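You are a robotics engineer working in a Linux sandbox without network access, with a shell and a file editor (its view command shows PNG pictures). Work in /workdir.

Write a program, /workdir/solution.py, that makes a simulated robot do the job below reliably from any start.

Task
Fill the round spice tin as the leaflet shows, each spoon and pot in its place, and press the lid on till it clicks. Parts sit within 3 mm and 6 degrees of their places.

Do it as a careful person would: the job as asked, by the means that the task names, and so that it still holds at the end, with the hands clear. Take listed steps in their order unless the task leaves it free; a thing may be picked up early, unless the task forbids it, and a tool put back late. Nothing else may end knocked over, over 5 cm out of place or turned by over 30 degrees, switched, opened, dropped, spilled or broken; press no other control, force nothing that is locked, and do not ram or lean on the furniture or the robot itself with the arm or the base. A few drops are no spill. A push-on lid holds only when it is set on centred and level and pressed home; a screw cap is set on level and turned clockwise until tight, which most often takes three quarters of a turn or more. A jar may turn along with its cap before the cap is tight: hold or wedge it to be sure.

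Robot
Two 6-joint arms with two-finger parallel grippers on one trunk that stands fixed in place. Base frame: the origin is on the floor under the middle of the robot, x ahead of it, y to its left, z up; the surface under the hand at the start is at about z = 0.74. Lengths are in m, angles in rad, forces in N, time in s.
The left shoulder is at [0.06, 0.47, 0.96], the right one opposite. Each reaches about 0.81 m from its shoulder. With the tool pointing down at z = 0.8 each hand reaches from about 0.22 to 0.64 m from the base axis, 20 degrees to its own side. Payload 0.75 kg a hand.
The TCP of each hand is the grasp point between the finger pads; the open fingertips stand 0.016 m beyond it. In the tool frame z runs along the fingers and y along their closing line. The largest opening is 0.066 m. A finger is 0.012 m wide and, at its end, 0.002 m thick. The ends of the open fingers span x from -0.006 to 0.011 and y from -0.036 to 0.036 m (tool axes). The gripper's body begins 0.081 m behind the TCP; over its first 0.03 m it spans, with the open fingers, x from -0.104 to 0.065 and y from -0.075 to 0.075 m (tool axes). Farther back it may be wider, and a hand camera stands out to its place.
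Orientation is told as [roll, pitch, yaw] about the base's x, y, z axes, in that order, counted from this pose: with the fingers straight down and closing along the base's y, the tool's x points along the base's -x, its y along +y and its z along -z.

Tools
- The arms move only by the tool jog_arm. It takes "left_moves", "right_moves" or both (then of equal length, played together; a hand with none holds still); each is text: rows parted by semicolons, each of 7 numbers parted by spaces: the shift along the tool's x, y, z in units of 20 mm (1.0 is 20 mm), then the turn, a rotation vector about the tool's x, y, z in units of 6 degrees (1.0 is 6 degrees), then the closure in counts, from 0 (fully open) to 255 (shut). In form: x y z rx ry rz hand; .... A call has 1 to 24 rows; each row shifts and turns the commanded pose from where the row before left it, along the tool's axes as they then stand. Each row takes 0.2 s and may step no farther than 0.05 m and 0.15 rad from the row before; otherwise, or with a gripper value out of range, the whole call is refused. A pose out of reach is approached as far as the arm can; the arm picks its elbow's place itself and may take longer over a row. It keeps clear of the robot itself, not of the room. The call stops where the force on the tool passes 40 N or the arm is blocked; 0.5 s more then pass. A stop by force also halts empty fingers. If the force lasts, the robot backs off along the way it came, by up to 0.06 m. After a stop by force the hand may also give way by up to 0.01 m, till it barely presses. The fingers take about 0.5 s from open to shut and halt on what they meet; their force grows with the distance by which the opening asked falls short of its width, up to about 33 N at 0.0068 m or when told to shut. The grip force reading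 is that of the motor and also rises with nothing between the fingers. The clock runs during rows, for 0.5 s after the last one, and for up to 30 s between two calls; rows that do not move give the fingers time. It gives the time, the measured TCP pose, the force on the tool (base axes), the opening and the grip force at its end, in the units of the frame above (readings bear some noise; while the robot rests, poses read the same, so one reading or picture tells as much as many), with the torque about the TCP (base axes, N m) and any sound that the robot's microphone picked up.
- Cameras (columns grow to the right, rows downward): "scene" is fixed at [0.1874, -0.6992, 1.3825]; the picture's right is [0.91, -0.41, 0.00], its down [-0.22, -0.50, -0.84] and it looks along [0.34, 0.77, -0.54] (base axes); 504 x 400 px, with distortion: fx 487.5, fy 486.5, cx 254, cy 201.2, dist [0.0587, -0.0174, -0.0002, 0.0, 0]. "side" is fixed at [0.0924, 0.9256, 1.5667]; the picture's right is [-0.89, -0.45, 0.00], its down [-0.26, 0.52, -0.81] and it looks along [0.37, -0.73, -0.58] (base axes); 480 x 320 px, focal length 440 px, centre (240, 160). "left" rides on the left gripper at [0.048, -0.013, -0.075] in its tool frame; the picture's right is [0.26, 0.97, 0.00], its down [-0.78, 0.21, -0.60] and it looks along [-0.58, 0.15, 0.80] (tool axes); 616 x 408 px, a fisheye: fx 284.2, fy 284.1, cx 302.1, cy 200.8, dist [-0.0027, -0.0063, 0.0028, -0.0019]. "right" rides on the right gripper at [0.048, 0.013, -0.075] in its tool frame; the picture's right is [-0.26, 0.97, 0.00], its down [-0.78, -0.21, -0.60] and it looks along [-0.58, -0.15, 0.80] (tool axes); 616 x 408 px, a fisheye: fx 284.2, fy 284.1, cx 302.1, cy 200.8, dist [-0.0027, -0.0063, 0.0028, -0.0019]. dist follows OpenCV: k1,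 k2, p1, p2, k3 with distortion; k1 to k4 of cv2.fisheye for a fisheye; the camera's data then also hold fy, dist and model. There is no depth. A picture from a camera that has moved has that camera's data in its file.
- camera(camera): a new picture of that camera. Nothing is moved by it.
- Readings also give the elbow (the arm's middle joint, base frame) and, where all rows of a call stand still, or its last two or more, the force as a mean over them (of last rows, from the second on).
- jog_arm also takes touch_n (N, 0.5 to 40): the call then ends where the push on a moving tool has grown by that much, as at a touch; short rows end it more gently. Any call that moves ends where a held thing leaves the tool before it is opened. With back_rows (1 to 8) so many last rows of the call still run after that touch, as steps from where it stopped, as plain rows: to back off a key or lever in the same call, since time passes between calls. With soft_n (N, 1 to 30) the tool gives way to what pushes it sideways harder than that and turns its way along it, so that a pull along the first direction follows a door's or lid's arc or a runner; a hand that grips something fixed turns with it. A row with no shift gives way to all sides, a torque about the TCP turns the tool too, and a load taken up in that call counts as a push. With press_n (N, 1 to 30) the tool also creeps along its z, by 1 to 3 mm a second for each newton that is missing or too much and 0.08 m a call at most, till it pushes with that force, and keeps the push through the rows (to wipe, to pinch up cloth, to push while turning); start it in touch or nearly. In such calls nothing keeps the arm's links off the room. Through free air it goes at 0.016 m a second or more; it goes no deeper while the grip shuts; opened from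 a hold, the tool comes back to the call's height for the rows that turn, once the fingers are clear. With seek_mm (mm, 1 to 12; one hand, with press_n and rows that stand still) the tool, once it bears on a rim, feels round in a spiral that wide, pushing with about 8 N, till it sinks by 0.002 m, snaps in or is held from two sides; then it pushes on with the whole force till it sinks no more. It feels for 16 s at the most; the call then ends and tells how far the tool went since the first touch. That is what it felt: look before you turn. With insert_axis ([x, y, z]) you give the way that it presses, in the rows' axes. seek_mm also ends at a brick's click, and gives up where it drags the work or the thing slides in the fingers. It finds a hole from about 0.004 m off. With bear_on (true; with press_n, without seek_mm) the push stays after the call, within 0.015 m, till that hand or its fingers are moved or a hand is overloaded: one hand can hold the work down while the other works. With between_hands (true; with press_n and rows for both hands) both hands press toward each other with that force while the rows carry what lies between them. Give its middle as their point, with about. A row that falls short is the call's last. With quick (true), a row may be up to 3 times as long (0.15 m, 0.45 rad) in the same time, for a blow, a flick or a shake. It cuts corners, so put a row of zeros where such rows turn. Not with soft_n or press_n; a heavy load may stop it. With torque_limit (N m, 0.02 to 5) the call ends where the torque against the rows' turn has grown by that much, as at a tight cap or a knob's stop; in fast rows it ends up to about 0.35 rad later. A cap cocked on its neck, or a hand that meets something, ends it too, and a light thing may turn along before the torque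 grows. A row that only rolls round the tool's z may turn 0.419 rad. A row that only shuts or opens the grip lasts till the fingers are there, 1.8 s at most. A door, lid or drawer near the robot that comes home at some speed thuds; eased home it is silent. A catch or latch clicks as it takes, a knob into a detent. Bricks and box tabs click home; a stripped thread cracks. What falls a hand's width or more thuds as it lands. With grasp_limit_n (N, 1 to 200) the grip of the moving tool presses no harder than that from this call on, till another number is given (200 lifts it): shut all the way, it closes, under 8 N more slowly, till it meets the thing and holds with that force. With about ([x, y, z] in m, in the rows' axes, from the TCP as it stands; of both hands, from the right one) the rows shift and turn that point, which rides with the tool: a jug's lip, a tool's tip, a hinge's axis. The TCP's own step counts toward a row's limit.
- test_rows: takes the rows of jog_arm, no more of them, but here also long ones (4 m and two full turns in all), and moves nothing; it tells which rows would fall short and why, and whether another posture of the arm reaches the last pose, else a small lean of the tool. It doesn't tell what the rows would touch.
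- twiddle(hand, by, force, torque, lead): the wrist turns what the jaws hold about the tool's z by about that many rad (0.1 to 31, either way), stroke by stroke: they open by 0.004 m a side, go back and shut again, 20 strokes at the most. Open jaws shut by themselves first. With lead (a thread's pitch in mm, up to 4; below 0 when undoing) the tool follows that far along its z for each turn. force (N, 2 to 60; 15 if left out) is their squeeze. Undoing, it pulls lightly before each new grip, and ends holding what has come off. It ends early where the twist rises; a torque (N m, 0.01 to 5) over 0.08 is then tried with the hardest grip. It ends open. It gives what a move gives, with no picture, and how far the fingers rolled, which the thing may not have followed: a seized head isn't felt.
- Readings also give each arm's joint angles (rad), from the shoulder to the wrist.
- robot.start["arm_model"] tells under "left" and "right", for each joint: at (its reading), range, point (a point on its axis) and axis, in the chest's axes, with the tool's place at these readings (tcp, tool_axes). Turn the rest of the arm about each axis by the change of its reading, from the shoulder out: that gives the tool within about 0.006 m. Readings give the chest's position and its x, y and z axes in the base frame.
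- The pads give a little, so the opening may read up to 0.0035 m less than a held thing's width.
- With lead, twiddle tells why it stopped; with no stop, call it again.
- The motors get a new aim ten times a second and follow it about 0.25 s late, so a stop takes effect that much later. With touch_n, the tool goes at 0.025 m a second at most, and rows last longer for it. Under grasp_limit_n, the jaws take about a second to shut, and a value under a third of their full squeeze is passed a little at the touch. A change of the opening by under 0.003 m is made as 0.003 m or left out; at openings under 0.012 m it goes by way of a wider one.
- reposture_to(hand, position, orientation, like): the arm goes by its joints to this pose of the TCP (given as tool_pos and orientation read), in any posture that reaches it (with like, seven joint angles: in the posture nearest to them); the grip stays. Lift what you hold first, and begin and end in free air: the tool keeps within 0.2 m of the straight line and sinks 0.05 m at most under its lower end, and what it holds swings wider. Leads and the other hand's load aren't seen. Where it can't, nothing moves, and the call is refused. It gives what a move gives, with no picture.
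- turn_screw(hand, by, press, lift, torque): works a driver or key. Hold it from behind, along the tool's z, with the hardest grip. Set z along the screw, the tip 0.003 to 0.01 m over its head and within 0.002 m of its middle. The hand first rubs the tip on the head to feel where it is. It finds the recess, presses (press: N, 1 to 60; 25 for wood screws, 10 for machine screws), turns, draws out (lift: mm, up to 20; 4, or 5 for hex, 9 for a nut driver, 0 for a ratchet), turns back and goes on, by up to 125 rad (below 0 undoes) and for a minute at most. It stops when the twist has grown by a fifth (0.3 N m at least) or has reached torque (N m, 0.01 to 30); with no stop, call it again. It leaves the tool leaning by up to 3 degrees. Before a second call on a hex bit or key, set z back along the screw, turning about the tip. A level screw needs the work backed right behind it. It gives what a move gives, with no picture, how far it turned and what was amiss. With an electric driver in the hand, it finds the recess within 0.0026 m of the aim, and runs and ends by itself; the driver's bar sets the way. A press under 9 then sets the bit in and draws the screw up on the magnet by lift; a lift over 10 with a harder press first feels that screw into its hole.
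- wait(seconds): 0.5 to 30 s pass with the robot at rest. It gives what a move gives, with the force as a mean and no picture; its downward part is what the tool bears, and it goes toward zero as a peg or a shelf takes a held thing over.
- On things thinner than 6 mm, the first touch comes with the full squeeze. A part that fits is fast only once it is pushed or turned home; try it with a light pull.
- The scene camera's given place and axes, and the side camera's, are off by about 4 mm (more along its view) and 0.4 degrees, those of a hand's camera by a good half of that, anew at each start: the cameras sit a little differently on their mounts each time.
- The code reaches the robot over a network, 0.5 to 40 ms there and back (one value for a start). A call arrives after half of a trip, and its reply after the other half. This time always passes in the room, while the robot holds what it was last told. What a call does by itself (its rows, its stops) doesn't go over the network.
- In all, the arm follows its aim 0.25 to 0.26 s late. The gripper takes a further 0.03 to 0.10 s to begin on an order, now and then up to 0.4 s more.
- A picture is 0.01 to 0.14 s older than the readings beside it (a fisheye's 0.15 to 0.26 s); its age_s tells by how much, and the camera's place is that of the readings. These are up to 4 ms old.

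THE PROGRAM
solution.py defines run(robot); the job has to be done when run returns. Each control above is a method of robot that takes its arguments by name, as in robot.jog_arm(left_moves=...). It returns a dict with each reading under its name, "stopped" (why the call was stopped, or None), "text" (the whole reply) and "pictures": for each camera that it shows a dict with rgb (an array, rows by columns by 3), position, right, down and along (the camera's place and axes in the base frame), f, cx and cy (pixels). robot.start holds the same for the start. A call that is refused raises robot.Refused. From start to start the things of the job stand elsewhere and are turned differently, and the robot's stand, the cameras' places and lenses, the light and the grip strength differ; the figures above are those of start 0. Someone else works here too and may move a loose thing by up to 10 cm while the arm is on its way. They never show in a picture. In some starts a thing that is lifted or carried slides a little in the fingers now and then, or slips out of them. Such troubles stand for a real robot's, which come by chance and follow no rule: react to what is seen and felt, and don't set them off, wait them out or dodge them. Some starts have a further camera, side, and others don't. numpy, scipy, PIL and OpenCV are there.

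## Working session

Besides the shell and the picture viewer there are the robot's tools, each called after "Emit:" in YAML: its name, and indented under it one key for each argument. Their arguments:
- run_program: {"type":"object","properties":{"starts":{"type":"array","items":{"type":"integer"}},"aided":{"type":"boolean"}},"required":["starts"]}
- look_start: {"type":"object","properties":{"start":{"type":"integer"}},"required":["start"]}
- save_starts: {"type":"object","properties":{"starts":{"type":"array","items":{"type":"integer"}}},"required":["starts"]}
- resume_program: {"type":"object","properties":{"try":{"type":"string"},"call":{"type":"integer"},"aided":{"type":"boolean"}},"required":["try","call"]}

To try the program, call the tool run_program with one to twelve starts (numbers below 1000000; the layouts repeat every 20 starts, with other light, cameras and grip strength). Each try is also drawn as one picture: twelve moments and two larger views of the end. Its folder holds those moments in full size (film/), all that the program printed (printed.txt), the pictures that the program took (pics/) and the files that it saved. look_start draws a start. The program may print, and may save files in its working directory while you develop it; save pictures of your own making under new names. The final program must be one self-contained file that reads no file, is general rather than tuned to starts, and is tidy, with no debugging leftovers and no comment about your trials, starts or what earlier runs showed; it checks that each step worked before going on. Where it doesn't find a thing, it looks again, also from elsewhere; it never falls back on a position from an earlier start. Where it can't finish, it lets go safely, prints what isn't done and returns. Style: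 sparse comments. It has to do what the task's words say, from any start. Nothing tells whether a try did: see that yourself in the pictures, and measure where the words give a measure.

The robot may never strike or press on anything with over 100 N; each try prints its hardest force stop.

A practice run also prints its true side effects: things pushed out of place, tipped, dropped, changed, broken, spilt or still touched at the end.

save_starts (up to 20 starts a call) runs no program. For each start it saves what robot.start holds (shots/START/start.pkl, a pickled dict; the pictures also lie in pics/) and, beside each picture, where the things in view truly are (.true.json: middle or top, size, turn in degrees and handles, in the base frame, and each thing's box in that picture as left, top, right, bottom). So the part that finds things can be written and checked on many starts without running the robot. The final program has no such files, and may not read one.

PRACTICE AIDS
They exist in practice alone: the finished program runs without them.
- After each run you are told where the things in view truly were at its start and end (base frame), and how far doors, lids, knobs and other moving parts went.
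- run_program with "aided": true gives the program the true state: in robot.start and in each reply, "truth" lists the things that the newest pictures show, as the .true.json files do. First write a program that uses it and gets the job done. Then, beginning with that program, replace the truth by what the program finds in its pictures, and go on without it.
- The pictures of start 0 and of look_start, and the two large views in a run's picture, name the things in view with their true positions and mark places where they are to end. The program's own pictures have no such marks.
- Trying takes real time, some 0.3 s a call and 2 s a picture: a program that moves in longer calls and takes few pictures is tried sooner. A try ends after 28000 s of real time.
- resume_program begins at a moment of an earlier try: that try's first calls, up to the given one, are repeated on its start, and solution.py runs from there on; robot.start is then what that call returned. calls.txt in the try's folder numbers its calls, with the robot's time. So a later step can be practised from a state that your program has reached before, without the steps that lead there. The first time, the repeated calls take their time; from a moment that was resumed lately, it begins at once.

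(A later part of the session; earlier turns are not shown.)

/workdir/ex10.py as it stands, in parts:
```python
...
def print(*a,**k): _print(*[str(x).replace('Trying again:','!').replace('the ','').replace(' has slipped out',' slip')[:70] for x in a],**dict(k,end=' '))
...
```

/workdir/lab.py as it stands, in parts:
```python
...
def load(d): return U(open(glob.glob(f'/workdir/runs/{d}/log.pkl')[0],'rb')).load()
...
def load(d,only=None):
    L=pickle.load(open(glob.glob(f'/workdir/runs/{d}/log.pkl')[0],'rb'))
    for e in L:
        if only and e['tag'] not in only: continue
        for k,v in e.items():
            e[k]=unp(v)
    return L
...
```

Emit:
run_program:
  starts: [105,106,107,108,109,110,111,112,113,114]
  aided: false

```text
start 105: the program ran to its end; ended at 1196 s after 725 calls; force stops 0; side effects: none; picture: runs/037_start105/film.png
truly, at the start (base frame, m): spice tin middle [0.391, -0.125, 0.762], turned -93.0 degrees; salt pot middle [0.403, 0.143, 0.767], turned 106.0 degrees; chilli pot middle [0.524, 0.029, 0.767], turned 75.0 degrees; turmeric pot middle [0.313, 0.139, 0.767], turned 79.0 degrees; cardamom pot middle [0.319, 0.028, 0.767], turned 117.0 degrees; cumin pot middle [0.555, 0.141, 0.767], turned 95.0 degrees; pepper pot middle [0.406, 0.059, 0.767], turned 74.0 degrees; coriander pot middle [0.48, 0.141, 0.767], turned 77.0 degrees; spice spoon middle [0.685, 0.141, 0.779], turned -95.0 degrees; spice spoon middle [0.68, 0.071, 0.779], turned -95.0 degrees; spice tin lid middle [0.649, -0.136, 0.772], turned 91.0 degrees; kulfi cone middle [0.426, -0.319, 0.764], turned -90.0 degrees; mister pump middle [0.409, 0.215, 0.817], turned -90.0 degrees; cone lid middle [0.317, -0.33, 0.75], turned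 90.0 degrees; cone rest middle [0.425, -0.355, 0.746], turned -90.0 degrees; kulfi cone middle [0.426, -0.391, 0.764], turned -90.0 degrees
truly, at the end (base frame, m): spice tin middle [0.397, -0.126, 0.762], turned -92.0 degrees; salt pot middle [0.397, -0.127, 0.771], turned -18.0 degrees; chilli pot middle [0.395, -0.191, 0.771], turned -128.0 degrees; turmeric pot middle [0.451, -0.16, 0.771], turned -82.0 degrees; cardamom pot middle [0.454, -0.096, 0.771], turned -14.0 degrees; cumin pot middle [0.399, -0.061, 0.771], turned -26.0 degrees; pepper pot middle [0.342, -0.092, 0.771], turned 60.0 degrees; coriander pot middle [0.341, -0.156, 0.771], turned -98.0 degrees; spice spoon middle [0.356, -0.192, 0.775], turned -93.0 degrees; spice spoon middle [0.319, -0.124, 0.775], turned -93.0 degrees; spice tin lid middle [0.397, -0.126, 0.806], turned 39.0 degrees; mister pump middle [0.409, 0.215, 0.817], turned -90.0 degrees; mister bottle middle [0.39, 0.362, 0.81], turned -90.0 degrees; kulfi cone middle [0.426, -0.319, 0.764], turned -90.0 degrees; cone lid middle [0.317, -0.33, 0.75], turned 90.0 degrees; spray button middle [0.33, 0.288, 0.756], turned -90.0 degrees
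The tin is filled and its lid has clicked home.

start 106: the program ran to its end; ended at 1897 s after 1055 calls; force stops 0; side effects: none; picture: runs/037_start106/film.png
truly, at the start (base frame, m): spice tin middle [0.404, -0.112, 0.762], turned -98.0 degrees; salt pot middle [0.41, 0.127, 0.767], turned 97.0 degrees; chilli pot middle [0.486, 0.053, 0.767], turned 102.0 degrees; turmeric pot middle [0.331, 0.135, 0.767], turned 99.0 degrees; cardamom pot middle [0.318, 0.048, 0.767], turned 107.0 degrees; cumin pot middle [0.56, 0.116, 0.767], turned 84.0 degrees; pepper pot middle [0.404, 0.045, 0.767], turned 94.0 degrees; coriander pot middle [0.484, 0.142, 0.767], turned 88.0 degrees; spice spoon middle [0.677, 0.136, 0.779], turned -106.0 degrees; spice spoon middle [0.658, 0.069, 0.779], turned -106.0 degrees; spice tin lid middle [0.641, -0.12, 0.772], turned 88.0 degrees; mister pump middle [0.409, 0.215, 0.817], turned -90.0 degrees; kulfi cone middle [0.426, -0.319, 0.764], turned -90.0 degrees; mister cap middle [0.33, 0.225, 0.765], turned 90.0 degrees; cone lid middle [0.317, -0.33, 0.75], turned 90.0 degrees; cone rest middle [0.425, -0.355, 0.746], turned -90.0 degrees
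truly, at the end (base frame, m): spice tin middle [0.413, -0.112, 0.762], turned -94.0 degrees; salt pot middle [0.414, -0.112, 0.771], turned 1.0 degrees; chilli pot middle [0.409, -0.176, 0.771], turned 9.0 degrees; turmeric pot middle [0.467, -0.149, 0.771], turned -53.0 degrees; cardamom pot middle [0.471, -0.084, 0.771], turned -11.0 degrees; cumin pot middle [0.417, -0.048, 0.771], turned -23.0 degrees; pepper pot middle [0.359, -0.076, 0.771], turned 128.0 degrees; coriander pot middle [0.355, -0.141, 0.771], turned -105.0 degrees; spice spoon middle [0.335, -0.106, 0.775], turned -94.0 degrees; spice spoon middle [0.37, -0.176, 0.775], turned -89.0 degrees; spice tin lid middle [0.413, -0.112, 0.806], turned 44.0 degrees; mister pump middle [0.409, 0.215, 0.817], turned -90.0 degrees; mister bottle middle [0.39, 0.362, 0.81], turned -90.0 degrees; cone lid middle [0.317, -0.33, 0.75], turned 90.0 degrees; spray button middle [0.33, 0.288, 0.756], turned -90.0 degrees; kulfi cone middle [0.426, -0.319, 0.764], turned -90.0 degrees
Trying again: the spoon was not seen in the hand
Trying again: the spoon's place is out of reach
Trying again: the spoon's place is out of reach
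Trying again: the spoon was not gripped
Trying again: the left arm did not come to its place
Trying again: the right arm was stopped: stopped in row 24 (right hand): the held thing left the tool; the commanded pose is now the measured one
Trying again: the right arm was stopped: stopped in row 4 (right hand): the held thing left the tool; the commanded pose is now the measured one
The tin is filled and its lid has clicked home.

start 107: the program ran to its end; ended at 1275 s after 730 calls; force stops 0; side effects: none; picture: runs/037_start107/film.png
truly, at the start (base frame, m): spice tin middle [0.403, -0.106, 0.762], turned -94.0 degrees; salt pot middle [0.396, 0.147, 0.767], turned 85.0 degrees; chilli pot middle [0.51, 0.045, 0.767], turned 100.0 degrees; turmeric pot middle [0.303, 0.118, 0.767], turned 88.0 degrees; cardamom pot middle [0.316, 0.044, 0.767], turned 92.0 degrees; cumin pot middle [0.558, 0.146, 0.767], turned 99.0 degrees; pepper pot middle [0.408, 0.053, 0.767], turned 85.0 degrees; coriander pot middle [0.479, 0.123, 0.767], turned 97.0 degrees; spice spoon middle [0.653, 0.136, 0.779], turned -78.0 degrees; spice spoon middle [0.668, 0.068, 0.779], turned -78.0 degrees; spice tin lid middle [0.642, -0.107, 0.772], turned 90.0 degrees; mister pump middle [0.409, 0.215, 0.817], turned -90.0 degrees; kulfi cone middle [0.426, -0.319, 0.764], turned -90.0 degrees; cone lid middle [0.317, -0.33, 0.75], turned 90.0 degrees; cone rest middle [0.425, -0.355, 0.746], turned -90.0 degrees; kulfi cone middle [0.426, -0.391, 0.764], turned -90.0 degrees
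truly, at the end (base frame, m): spice tin middle [0.405, -0.105, 0.762], turned -95.0 degrees; salt pot middle [0.405, -0.106, 0.771], turned -61.0 degrees; chilli pot middle [0.398, -0.169, 0.771], turned -117.0 degrees; turmeric pot middle [0.457, -0.142, 0.771], turned -81.0 degrees; cardamom pot middle [0.464, -0.078, 0.771], turned -22.0 degrees; cumin pot middle [0.412, -0.04, 0.771], turned -26.0 degrees; pepper pot middle [0.352, -0.068, 0.771], turned 59.0 degrees; coriander pot middle [0.347, -0.132, 0.771], turned -69.0 degrees; spice spoon middle [0.36, -0.169, 0.775], turned -96.0 degrees; spice spoon middle [0.328, -0.099, 0.775], turned -94.0 degrees; spice tin lid middle [0.405, -0.105, 0.806], turned 47.0 degrees; mister pump middle [0.409, 0.215, 0.817], turned -90.0 degrees; mister bottle middle [0.39, 0.362, 0.81], turned -90.0 degrees; kulfi cone middle [0.426, -0.319, 0.764], turned -90.0 degrees; cone lid middle [0.317, -0.33, 0.75], turned 90.0 degrees; spray button middle [0.33, 0.288, 0.756], turned -90.0 degrees
Trying again: the right arm was stopped: stopped in row 7 (right hand): the held thing left the tool; the commanded pose is now the measured one
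Trying again: the coriander pot is not where it was
The tin is filled and its lid has clicked home.

start 108: the program ran to its end; ended at 1323 s after 795 calls; force stops 0; side effects: none; picture: runs/037_start108/film.png
truly, at the start (base frame, m): spice tin middle [0.394, -0.115, 0.762], turned -90.0 degrees; salt pot middle [0.403, 0.112, 0.767], turned 86.0 degrees; chilli pot middle [0.534, 0.046, 0.767], turned 121.0 degrees; turmeric pot middle [0.325, 0.12, 0.767], turned 80.0 degrees; cardamom pot middle [0.307, 0.039, 0.767], turned 79.0 degrees; cumin pot middle [0.558, 0.138, 0.767], turned 83.0 degrees; pepper pot middle [0.434, 0.041, 0.767], turned 89.0 degrees; coriander pot middle [0.483, 0.122, 0.767], turned 92.0 degrees; spice spoon middle [0.646, 0.127, 0.779], turned -65.0 degrees; spice spoon middle [0.675, 0.064, 0.779], turned -65.0 degrees; spice tin lid middle [0.628, -0.133, 0.772], turned 93.0 degrees; mister pump middle [0.409, 0.215, 0.817], turned -90.0 degrees; mister cap middle [0.33, 0.225, 0.765], turned 90.0 degrees; kulfi cone middle [0.426, -0.319, 0.764], turned -90.0 degrees; spray button middle [0.33, 0.288, 0.756], turned -90.0 degrees; mister collar middle [0.41, 0.28, 0.76], turned 90.0 degrees
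truly, at the end (base frame, m): spice tin middle [0.401, -0.115, 0.762], turned -90.0 degrees; salt pot middle [0.401, -0.115, 0.771], turned 163.0 degrees; chilli pot middle [0.401, -0.18, 0.771], turned -7.0 degrees; turmeric pot middle [0.457, -0.147, 0.771], turned -69.0 degrees; cardamom pot middle [0.457, -0.084, 0.771], turned -41.0 degrees; cumin pot middle [0.402, -0.05, 0.771], turned -37.0 degrees; pepper pot middle [0.346, -0.082, 0.771], turned 66.0 degrees; coriander pot middle [0.346, -0.147, 0.771], turned -49.0 degrees; spice spoon middle [0.363, -0.183, 0.775], turned -91.0 degrees; spice spoon middle [0.324, -0.114, 0.775], turned -91.0 degrees; spice tin lid middle [0.401, -0.115, 0.806], turned 53.0 degrees; mister pump middle [0.409, 0.215, 0.817], turned -90.0 degrees; mister bottle middle [0.39, 0.362, 0.81], turned -90.0 degrees; spray button middle [0.33, 0.288, 0.756], turned -90.0 degrees; kulfi cone middle [0.426, -0.319, 0.764], turned -90.0 degrees; cone lid middle [0.317, -0.33, 0.75], turned 90.0 degrees
Trying again: the coriander pot is not where it was
Trying again: the right hand met something
The tin is filled and its lid has clicked home.

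start 109: the program ran to its end; ended at 1357 s after 794 calls; force stops 0; side effects: none; picture: runs/037_start109/film.png
truly, at the start (base frame, m): spice tin middle [0.418, -0.108, 0.762], turned -86.0 degrees; salt pot middle [0.406, 0.134, 0.767], turned 90.0 degrees; chilli pot middle [0.478, 0.048, 0.767], turned 90.0 degrees; turmeric pot middle [0.336, 0.124, 0.767], turned 86.0 degrees; cardamom pot middle [0.332, 0.049, 0.767], turned 92.0 degrees; cumin pot middle [0.56, 0.103, 0.767], turned 61.0 degrees; pepper pot middle [0.405, 0.046, 0.767], turned 82.0 degrees; coriander pot middle [0.477, 0.136, 0.767], turned 99.0 degrees; spice spoon middle [0.677, 0.126, 0.779], turned -75.0 degrees; spice spoon middle [0.695, 0.058, 0.779], turned -75.0 degrees; spice tin lid middle [0.648, -0.113, 0.772], turned 91.0 degrees; mister pump middle [0.409, 0.215, 0.817], turned -90.0 degrees; mister cap middle [0.33, 0.225, 0.765], turned 90.0 degrees; mister collar middle [0.41, 0.28, 0.76], turned 90.0 degrees; mister bottle middle [0.39, 0.362, 0.81], turned -90.0 degrees; spray button middle [0.33, 0.288, 0.756], turned -90.0 degrees
truly, at the end (base frame, m): spice tin middle [0.428, -0.105, 0.762], turned -83.0 degrees; salt pot middle [0.427, -0.105, 0.771], turned -13.0 degrees; chilli pot middle [0.436, -0.169, 0.771], turned 14.0 degrees; turmeric pot middle [0.488, -0.131, 0.771], turned -57.0 degrees; cardamom pot middle [0.479, -0.067, 0.771], turned -22.0 degrees; cumin pot middle [0.42, -0.042, 0.771], turned -31.0 degrees; pepper pot middle [0.368, -0.08, 0.771], turned 119.0 degrees; coriander pot middle [0.377, -0.144, 0.771], turned -109.0 degrees; spice spoon middle [0.397, -0.177, 0.775], turned -83.0 degrees;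 spice spoon middle [0.351, -0.114, 0.775], turned -83.0 degrees; spice tin lid middle [0.428, -0.105, 0.806], turned 49.0 degrees; mister pump middle [0.409, 0.215, 0.817], turned -90.0 degrees; mister bottle middle [0.39, 0.362, 0.81], turned -90.0 degrees; kulfi cone middle [0.426, -0.319, 0.764], turned -90.0 degrees; spray button middle [0.33, 0.288, 0.756], turned -90.0 degrees; cone lid middle [0.317, -0.33, 0.75], turned 90.0 degrees
Trying again: the tin is not where it was
Trying again: the chilli pot is not where it was
The tin is filled and its lid has clicked home.

start 110: the program ran to its end; ended at 991 s after 598 calls; force stops 0; side effects: none; picture: runs/037_start110/film.png
truly, at the start (base frame, m): spice tin middle [0.402, -0.118, 0.762], turned -82.0 degrees; salt pot middle [0.411, 0.128, 0.767], turned 94.0 degrees; chilli pot middle [0.488, 0.045, 0.767], turned 78.0 degrees; turmeric pot middle [0.298, 0.111, 0.767], turned 95.0 degrees; cardamom pot middle [0.337, 0.036, 0.767], turned 91.0 degrees; cumin pot middle [0.558, 0.127, 0.767], turned 95.0 degrees; pepper pot middle [0.409, 0.051, 0.767], turned 97.0 degrees; coriander pot middle [0.48, 0.151, 0.767], turned 88.0 degrees; spice spoon middle [0.661, 0.126, 0.779], turned -92.0 degrees; spice spoon middle [0.659, 0.056, 0.779], turned -92.0 degrees; spice tin lid middle [0.637, -0.131, 0.772], turned 89.0 degrees; mister pump middle [0.409, 0.215, 0.817], turned -90.0 degrees; mister cap middle [0.33, 0.225, 0.765], turned 90.0 degrees; spray button middle [0.33, 0.288, 0.756], turned -90.0 degrees; mister collar middle [0.41, 0.28, 0.76], turned 90.0 degrees; mister bottle middle [0.39, 0.362, 0.81], turned -90.0 degrees
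truly, at the end (base frame, m): spice tin middle [0.403, -0.119, 0.762], turned -82.0 degrees; salt pot middle [0.403, -0.118, 0.771], turned -44.0 degrees; chilli pot middle [0.413, -0.182, 0.771], turned 4.0 degrees; turmeric pot middle [0.464, -0.142, 0.771], turned -67.0 degrees; cardamom pot middle [0.454, -0.079, 0.771], turned 71.0 degrees; cumin pot middle [0.395, -0.055, 0.771], turned -17.0 degrees; pepper pot middle [0.344, -0.095, 0.771], turned 104.0 degrees; coriander pot middle [0.353, -0.158, 0.771], turned 77.0 degrees; spice spoon middle [0.375, -0.191, 0.775], turned -81.0 degrees; spice spoon middle [0.327, -0.13, 0.775], turned -82.0 degrees; spice tin lid middle [0.403, -0.119, 0.806], turned 39.0 degrees; mister pump middle [0.409, 0.215, 0.817], turned -90.0 degrees; mister bottle middle [0.39, 0.362, 0.81], turned -90.0 degrees; spray button middle [0.33, 0.288, 0.756], turned -90.0 degrees; mister cap middle [0.33, 0.225, 0.765], turned 90.0 degrees; cone lid middle [0.317, -0.33, 0.75], turned 90.0 degrees
The tin is filled and its lid has clicked home.

start 111: the program ran to its end; ended at 1150 s after 668 calls; force stops 0; side effects: none; picture: runs/037_start111/film.png
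truly, at the start (base frame, m): spice tin middle [0.388, -0.11, 0.762], turned -97.0 degrees; salt pot middle [0.394, 0.148, 0.767], turned 84.0 degrees; chilli pot middle [0.483, 0.05, 0.767], turned 88.0 degrees; turmeric pot middle [0.313, 0.122, 0.767], turned 99.0 degrees; cardamom pot middle [0.325, 0.043, 0.767], turned 90.0 degrees; cumin pot middle [0.555, 0.137, 0.767], turned 84.0 degrees; pepper pot middle [0.41, 0.065, 0.767], turned 78.0 degrees; coriander pot middle [0.485, 0.141, 0.767], turned 91.0 degrees; spice spoon middle [0.64, 0.142, 0.779], turned -88.0 degrees; spice spoon middle [0.642, 0.072, 0.779], turned -88.0 degrees; spice tin lid middle [0.642, -0.104, 0.772], turned 95.0 degrees; mister pump middle [0.409, 0.215, 0.817], turned -90.0 degrees; mister cap middle [0.33, 0.225, 0.765], turned 90.0 degrees; mister collar middle [0.41, 0.28, 0.76], turned 90.0 degrees; spray button middle [0.33, 0.288, 0.756], turned -90.0 degrees; mister board middle [0.375, 0.3, 0.786], turned -90.0 degrees
truly, at the end (base frame, m): spice tin middle [0.39, -0.113, 0.762], turned -96.0 degrees; salt pot middle [0.39, -0.113, 0.771], turned -52.0 degrees; chilli pot middle [0.384, -0.177, 0.771], turned -6.0 degrees; turmeric pot middle [0.443, -0.15, 0.771], turned -10.0 degrees; cardamom pot middle [0.449, -0.087, 0.771], turned -20.0 degrees; cumin pot middle [0.396, -0.049, 0.771], turned -42.0 degrees; pepper pot middle [0.338, -0.075, 0.771], turned 51.0 degrees; coriander pot middle [0.332, -0.14, 0.771], turned -100.0 degrees; spice spoon middle [0.345, -0.176, 0.775], turned -96.0 degrees; spice spoon middle [0.313, -0.105, 0.775], turned -95.0 degrees; spice tin lid middle [0.39, -0.113, 0.806], turned 26.0 degrees; mister pump middle [0.409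, 0.215, 0.817], turned -90.0 degrees; mister bottle middle [0.39, 0.362, 0.81], turned -90.0 degrees; kulfi cone middle [0.426, -0.319, 0.764], turned -90.0 degrees; cone lid middle [0.317, -0.33, 0.75], turned 90.0 degrees; spray button middle [0.33, 0.288, 0.756], turned -90.0 degrees
Trying again: the turmeric pot is not where it was
The tin is filled and its lid has clicked home.

start 112: the program ran to its end; ended at 1074 s after 621 calls; force stops 0; side effects: none; picture: runs/037_start112/film.png
truly, at the start (base frame, m): spice tin middle [0.388, -0.125, 0.762], turned -82.0 degrees; salt pot middle [0.409, 0.123, 0.767], turned 96.0 degrees; chilli pot middle [0.482, 0.031, 0.767], turned 89.0 degrees; turmeric pot middle [0.337, 0.118, 0.767], turned 94.0 degrees; cardamom pot middle [0.324, 0.032, 0.767], turned 82.0 degrees; cumin pot middle [0.563, 0.147, 0.767], turned 85.0 degrees; pepper pot middle [0.399, 0.035, 0.767], turned 90.0 degrees; coriander pot middle [0.486, 0.143, 0.767], turned 88.0 degrees; spice spoon middle [0.658, 0.123, 0.779], turned -82.0 degrees; spice spoon middle [0.668, 0.054, 0.779], turned -82.0 degrees; spice tin lid middle [0.645, -0.109, 0.772], turned 83.0 degrees; mister pump middle [0.409, 0.215, 0.817], turned -90.0 degrees; mister cap middle [0.33, 0.225, 0.765], turned 90.0 degrees; spray button middle [0.33, 0.288, 0.756], turned -90.0 degrees; mister collar middle [0.41, 0.28, 0.76], turned 90.0 degrees; mister board middle [0.375, 0.3, 0.786], turned -90.0 degrees
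truly, at the end (base frame, m): spice tin middle [0.389, -0.125, 0.762], turned -81.0 degrees; salt pot middle [0.388, -0.125, 0.771], turned -16.0 degrees; chilli pot middle [0.399, -0.189, 0.771], turned -51.0 degrees; turmeric pot middle [0.45, -0.148, 0.771], turned -44.0 degrees; cardamom pot middle [0.44, -0.084, 0.771], turned -29.0 degrees; cumin pot middle [0.379, -0.062, 0.771], turned -28.0 degrees; pepper pot middle [0.328, -0.102, 0.771], turned 136.0 degrees; coriander pot middle [0.339, -0.166, 0.771], turned 130.0 degrees; spice spoon middle [0.361, -0.198, 0.775], turned -80.0 degrees; spice spoon middle [0.313, -0.137, 0.775], turned -80.0 degrees; spice tin lid middle [0.389, -0.125, 0.806], turned 12.0 degrees; mister pump middle [0.409, 0.215, 0.817], turned -90.0 degrees; mister bottle middle [0.39, 0.362, 0.81], turned -90.0 degrees; spray button middle [0.33, 0.288, 0.756], turned -90.0 degrees; cone lid middle [0.317, -0.33, 0.75], turned 90.0 degrees; kulfi cone middle [0.426, -0.319, 0.764], turned -90.0 degrees
Trying again: the right arm was stopped: stopped in row 7 (right hand): the held thing left the tool; the commanded pose is now the measured one
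The tin is filled and its lid has clicked home.

start 113: the program ran to its end; ended at 1055 s after 644 calls; force stops 0; side effects: none; picture: runs/037_start113/film.png
truly, at the start (base frame, m): spice tin middle [0.398, -0.106, 0.762], turned -87.0 degrees; salt pot middle [0.398, 0.112, 0.767], turned 100.0 degrees; chilli pot middle [0.482, 0.049, 0.767], turned 81.0 degrees; turmeric pot middle [0.321, 0.133, 0.767], turned 85.0 degrees; cardamom pot middle [0.315, 0.056, 0.767], turned 82.0 degrees; cumin pot middle [0.558, 0.101, 0.767], turned 80.0 degrees; pepper pot middle [0.405, 0.043, 0.767], turned 90.0 degrees; coriander pot middle [0.477, 0.153, 0.767], turned 88.0 degrees; spice spoon middle [0.635, 0.12, 0.779], turned -77.0 degrees; spice spoon middle [0.651, 0.052, 0.779], turned -77.0 degrees; spice tin lid middle [0.639, -0.115, 0.772], turned 97.0 degrees; mister pump middle [0.409, 0.215, 0.817], turned -90.0 degrees; mister cap middle [0.33, 0.225, 0.765], turned 90.0 degrees; spray button middle [0.33, 0.288, 0.756], turned -90.0 degrees; mister collar middle [0.41, 0.28, 0.76], turned 90.0 degrees; mister board middle [0.375, 0.3, 0.786], turned -90.0 degrees
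truly, at the end (base frame, m): spice tin middle [0.402, -0.102, 0.762], turned -86.0 degrees; salt pot middle [0.402, -0.103, 0.771], turned -35.0 degrees; chilli pot middle [0.405, -0.167, 0.771], turned -8.0 degrees; turmeric pot middle [0.459, -0.131, 0.771], turned -60.0 degrees; cardamom pot middle [0.455, -0.067, 0.771], turned -35.0 degrees; cumin pot middle [0.398, -0.038, 0.771], turned -16.0 degrees; pepper pot middle [0.345, -0.073, 0.771], turned 138.0 degrees; coriander pot middle [0.348, -0.137, 0.771], turned 85.0 degrees; spice spoon middle [0.368, -0.172, 0.775], turned -86.0 degrees; spice spoon middle [0.326, -0.108, 0.775], turned -86.0 degrees; spice tin lid middle [0.402, -0.102, 0.806], turned 41.0 degrees; mister pump middle [0.409, 0.215, 0.817], turned -90.0 degrees; mister bottle middle [0.39, 0.362, 0.81], turned -90.0 degrees; spray button middle [0.33, 0.288, 0.756], turned -90.0 degrees; kulfi cone middle [0.426, -0.319, 0.764], turned -90.0 degrees; cone lid middle [0.317, -0.33, 0.75], turned 90.0 degrees
Trying again: the right arm did not come to its place
The tin is filled and its lid has clicked home.

start 114: the program ran to its end; ended at 1134 s after 667 calls; force stops 0; side effects: none; picture: runs/037_start114/film.png
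truly, at the start (base frame, m): spice tin middle [0.386, -0.137, 0.762], turned -92.0 degrees; salt pot middle [0.405, 0.143, 0.767], turned 70.0 degrees; chilli pot middle [0.497, 0.055, 0.767], turned 92.0 degrees; turmeric pot middle [0.303, 0.116, 0.767], turned 113.0 degrees; cardamom pot middle [0.31, 0.039, 0.767], turned 90.0 degrees; cumin pot middle [0.562, 0.139, 0.767], turned 101.0 degrees; pepper pot middle [0.397, 0.034, 0.767], turned 67.0 degrees; coriander pot middle [0.485, 0.125, 0.767], turned 90.0 degrees; spice spoon middle [0.644, 0.148, 0.779], turned -79.0 degrees; spice spoon middle [0.657, 0.079, 0.779], turned -79.0 degrees; spice tin lid middle [0.642, -0.106, 0.772], turned 87.0 degrees; mister pump middle [0.409, 0.215, 0.817], turned -90.0 degrees; mister cap middle [0.33, 0.225, 0.765], turned 90.0 degrees; kulfi cone middle [0.426, -0.319, 0.764], turned -90.0 degrees; cone lid middle [0.317, -0.33, 0.75], turned 90.0 degrees; spray button middle [0.33, 0.288, 0.756], turned -90.0 degrees
truly, at the end (base frame, m): spice tin middle [0.392, -0.14, 0.762], turned -93.0 degrees; salt pot middle [0.392, -0.139, 0.771], turned -52.0 degrees; chilli pot middle [0.388, -0.204, 0.771], turned 0.0 degrees; turmeric pot middle [0.446, -0.174, 0.771], turned -38.0 degrees; cardamom pot middle [0.449, -0.111, 0.771], turned -35.0 degrees; cumin pot middle [0.395, -0.075, 0.771], turned -19.0 degrees; pepper pot middle [0.338, -0.105, 0.771], turned 105.0 degrees; coriander pot middle [0.335, -0.169, 0.771], turned -112.0 degrees; spice spoon middle [0.351, -0.205, 0.775], turned -93.0 degrees; spice spoon middle [0.315, -0.136, 0.775], turned -93.0 degrees; spice tin lid middle [0.392, -0.14, 0.807], turned 14.0 degrees; mister pump middle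 [0.409, 0.215, 0.817], turned -90.0 degrees; mister bottle middle [0.39, 0.362, 0.81], turned -90.0 degrees; spray button middle [0.33, 0.288, 0.756], turned -90.0 degrees; kulfi cone middle [0.426, -0.319, 0.764], turned -90.0 degrees; mister cap middle [0.33, 0.225, 0.765], turned 90.0 degrees
Trying again: the coriander pot is not where it was
The tin is filled and its lid has clicked home.
```

```bash
cd /workdir; ls runs/037_start114 runs/037_start114/film; ls runs/037_start114/pics | tail -4; cat runs/037_start114/printed.txt; tail -32 runs/037_start114/calls.txt | cut -c1-220
```

```text
runs/037_start114:
calls.txt
film
film.png
pics
printed.txt
solution.py

runs/037_start114/film:
00_0s.png
01_41s.png
02_85s.png
03_133s.png
04_193s.png
05_272s.png
06_377s.png
07_521s.png
08_717s.png
09_848s.png
10_991s.png
11_1134s.png
718_right.json
718_right.png
721_right.json
721_right.png
Trying again: the coriander pot is not where it was
The tin is filled and its lid has clicked home.
636 1080.5 s camera
637 1082.2 s jog_arm
638 1084.2 s jog_arm
639 1089.3 s jog_arm
640 1090.3 s wait
641 1090.3 s camera
642 1093.4 s jog_arm
643 1095.1 s jog_arm
644 1096.1 s wait
645 1096.1 s camera
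646 1097.9 s jog_arm
647 1098.8 s jog_arm
648 1099.8 s jog_arm
649 1101.5 s jog_arm
650 1102.4 s jog_arm
651 1104.3 s jog_arm
652 1105.3 s wait
653 1105.3 s camera
654 1108.3 s jog_arm
655 1110.3 s jog_arm
656 1114.6 s jog_arm
657 1115.6 s wait
658 1115.6 s camera
659 1120.9 s jog_arm
660 1122.0 s jog_arm
661 1123.0 s wait
662 1123.0 s camera
663 1127.0 s jog_arm
664 1128.0 s wait
665 1128.0 s camera
666 1130.3 s wait
667 1134.4 s jog_arm
```

View /workdir/runs/037_start114/film.png

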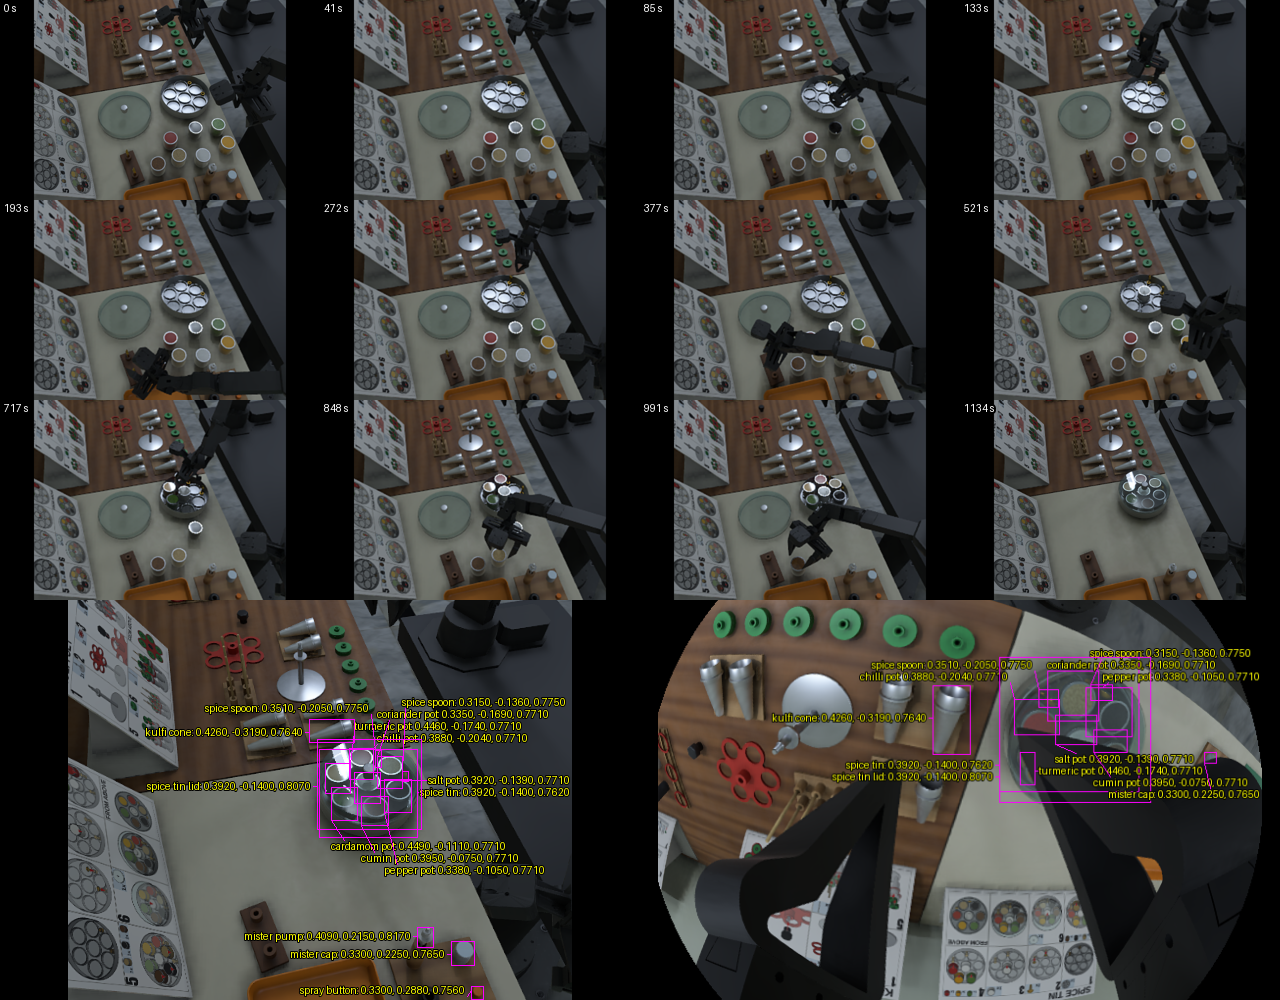

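```bash
cd /workdir; cp solution.py sol_037.py; cat > an99.py <<'E'
from lv import *
run=sys.argv[1]
try: L=load(run,['x'])
except Exception: sys.exit()
N=max([e['n'] for e in L if e['tag']=='call'] or [0]); z=None; out=[]; lastd=None
for e in L:
    if e['tag']=='down' and e['name']=='lid': out.append('down%.1f'%(1e3*e['miss'][2]))
    if e['tag']=='call':
        r=e['r']
        if r.get('heard'):
            h='left' if 'left_moves' in e['kw'] else 'right'; out.append('%d:%s F%.0f op%.0f'%(e['n']-N,str(r['heard'])[:40],r[h+'_force'][2],1e3*r[h+'_opening']))
print(run,out)
E
for r in $(ls runs | grep '^03[0-6]_\|^02[6-9]_'); do python3 an99.py $r; done 2>&1 | cut -c1-260
cat > solution.py <<'E'
def run(robot):
    s=robot.start
    print(s.get('heard'), s.get('text','')[:600])
E
```

```text
026_start40 []
026_start41 []
026_start42 []
026_start43 []
026_start44 []
026_start45 ['-316:thud F2 op14', '-46:thud, thud F-3 op35']
026_start46 []
026_start47 []
026_start48 ['-385:thud F0 op13']
026_start49 []
027_start50 ['down2.0', '-5:snap F17 op0']
027_start51 ['down1.5', '-5:snap F20 op0']
027_start52 ['-104:thud F-2 op35', 'down2.5', '-5:snap F14 op0']
027_start53 ['-114:thud F-4 op35', 'down1.9', '-5:snap F15 op0']
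027_start54 []
027_start55 []
029_start57 []
032_start58 ['down1.7', '-5:snap F19 op0']
032_start59 []
032_start60 []
032_start61 []
032_start62 ['down2.0', '-5:snap F18 op0']
033_start63 []
033_start64 ['down2.2', '-6:snap F17 op0']
033_start65 []
033_start66 []
033_start67 []
033_start68 []
034_start63 ['down2.6', '-5:snap F17 op0']
034_start65 []
034_start66 ['down1.4', '-6:snap F18 op0']
034_start68 []
035_start69 ['down4.3', 'down1.6', '-6:snap F19 op0']
035_start70 []
035_start71 ['down8.3', 'down8.0', 'down3.2', '-5:snap F21 op0']
035_start72 ['down1.2', '-5:snap F18 op0']
035_start73 ['down1.2', '-6:snap F18 op0']
035_start74 ['down0.0', '-5:snap F20 op0']
036_start75 ['down1.1', '-6:snap F19 op0']
036_start76 ['down7.9', 'down3.3', '-5:snap F16 op0']
036_start77 ['down2.2', '-5:snap F14 op0']
036_start78 ['down1.8', '-6:snap F18 op0']
036_start79 ['down1.1', '-6:snap F18 op0']
036_start80 ['down1.7', '-5:snap F13 op0']
036_start81 ['down2.6', '-5:snap F18 op0']
036_start82 ['down1.5', '-5:snap F13 op0']
036_start83 ['down4.2', '-5:snap F15 op0']
036_start84 ['down0.2', '-5:snap F16 op0']
```

Emit:
resume_program:
  try: "runs/037_start114"
  call: 651
  aided: true

```text
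start 114: the program ran to its end; ended at 1104 s after 0 calls; force stops 0; side effects: sx lid is still touched; picture: runs/038_start114/film.png
truly, at the start (base frame, m): spice tin middle [0.386, -0.137, 0.762], turned -92.0 degrees; salt pot middle [0.405, 0.143, 0.767], turned 70.0 degrees; chilli pot middle [0.497, 0.055, 0.767], turned 92.0 degrees; turmeric pot middle [0.303, 0.116, 0.767], turned 113.0 degrees; cardamom pot middle [0.31, 0.039, 0.767], turned 90.0 degrees; cumin pot middle [0.562, 0.139, 0.767], turned 101.0 degrees; pepper pot middle [0.397, 0.034, 0.767], turned 67.0 degrees; coriander pot middle [0.485, 0.125, 0.767], turned 90.0 degrees; spice spoon middle [0.644, 0.148, 0.779], turned -79.0 degrees; spice spoon middle [0.657, 0.079, 0.779], turned -79.0 degrees; spice tin lid middle [0.642, -0.106, 0.772], turned 87.0 degrees; mister pump middle [0.409, 0.215, 0.817], turned -90.0 degrees; mister cap middle [0.33, 0.225, 0.765], turned 90.0 degrees; kulfi cone middle [0.426, -0.319, 0.764], turned -90.0 degrees; cone lid middle [0.317, -0.33, 0.75], turned 90.0 degrees; spray button middle [0.33, 0.288, 0.756], turned -90.0 degrees
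truly, at the end (base frame, m): spice tin middle [0.392, -0.14, 0.762], turned -93.0 degrees; salt pot middle [0.392, -0.139, 0.771], turned -52.0 degrees; chilli pot middle [0.388, -0.204, 0.771], turned 0.0 degrees; turmeric pot middle [0.446, -0.174, 0.771], turned -38.0 degrees; cardamom pot middle [0.449, -0.111, 0.771], turned -35.0 degrees; cumin pot middle [0.395, -0.075, 0.771], turned -19.0 degrees; pepper pot middle [0.338, -0.105, 0.771], turned 105.0 degrees; coriander pot middle [0.335, -0.169, 0.771], turned -112.0 degrees; spice spoon middle [0.351, -0.205, 0.775], turned -93.0 degrees; spice spoon middle [0.316, -0.136, 0.775], turned -93.0 degrees; spice tin lid middle [0.392, -0.14, 0.808], turned 14.0 degrees; kulfi cone middle [0.426, -0.319, 0.764], turned -90.0 degrees; cone lid middle [0.317, -0.33, 0.75], turned 90.0 degrees; cone rest middle [0.425, -0.355, 0.746], turned -90.0 degrees; mister pump middle [0.409, 0.215, 0.817], turned -90.0 degrees; mister bottle middle [0.39, 0.362, 0.81], turned -90.0 degrees
None time: 1104.3
left_tool_pos: [0.3269, 0.3298, 1.0449]
left_orientation: [-0.054, 0.005, -0.534]
left_force: [1.4, 0.5, -1.2]
left_ft_torque: [0.0, -0.02, 0.0]
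left_opening: 0.0569
left_gripper_force: 0.1
left_joint angles: [0.449, -0.183, 0.0, 1.826, 0.054, 1.51, -0.091]
left_elbow: [0.0629, 0.4678, 1.266]
right_tool_pos: [0.3896, -0.1306, 0.8344]
right_orientation: [0.077, -0.84, -1.133]
right_force: [-1.0, -2.9, 1.9]
right_ft_torque: [-0.07, -0.1, -0.13]
right_opening: 0.0269
right_gripper_force: 27.0
right_joint angles: [1.073, 0.864, 0.0, 1.197, -0.696, 1.59, 2.347]
right_elbow: [0.187, -0.
```

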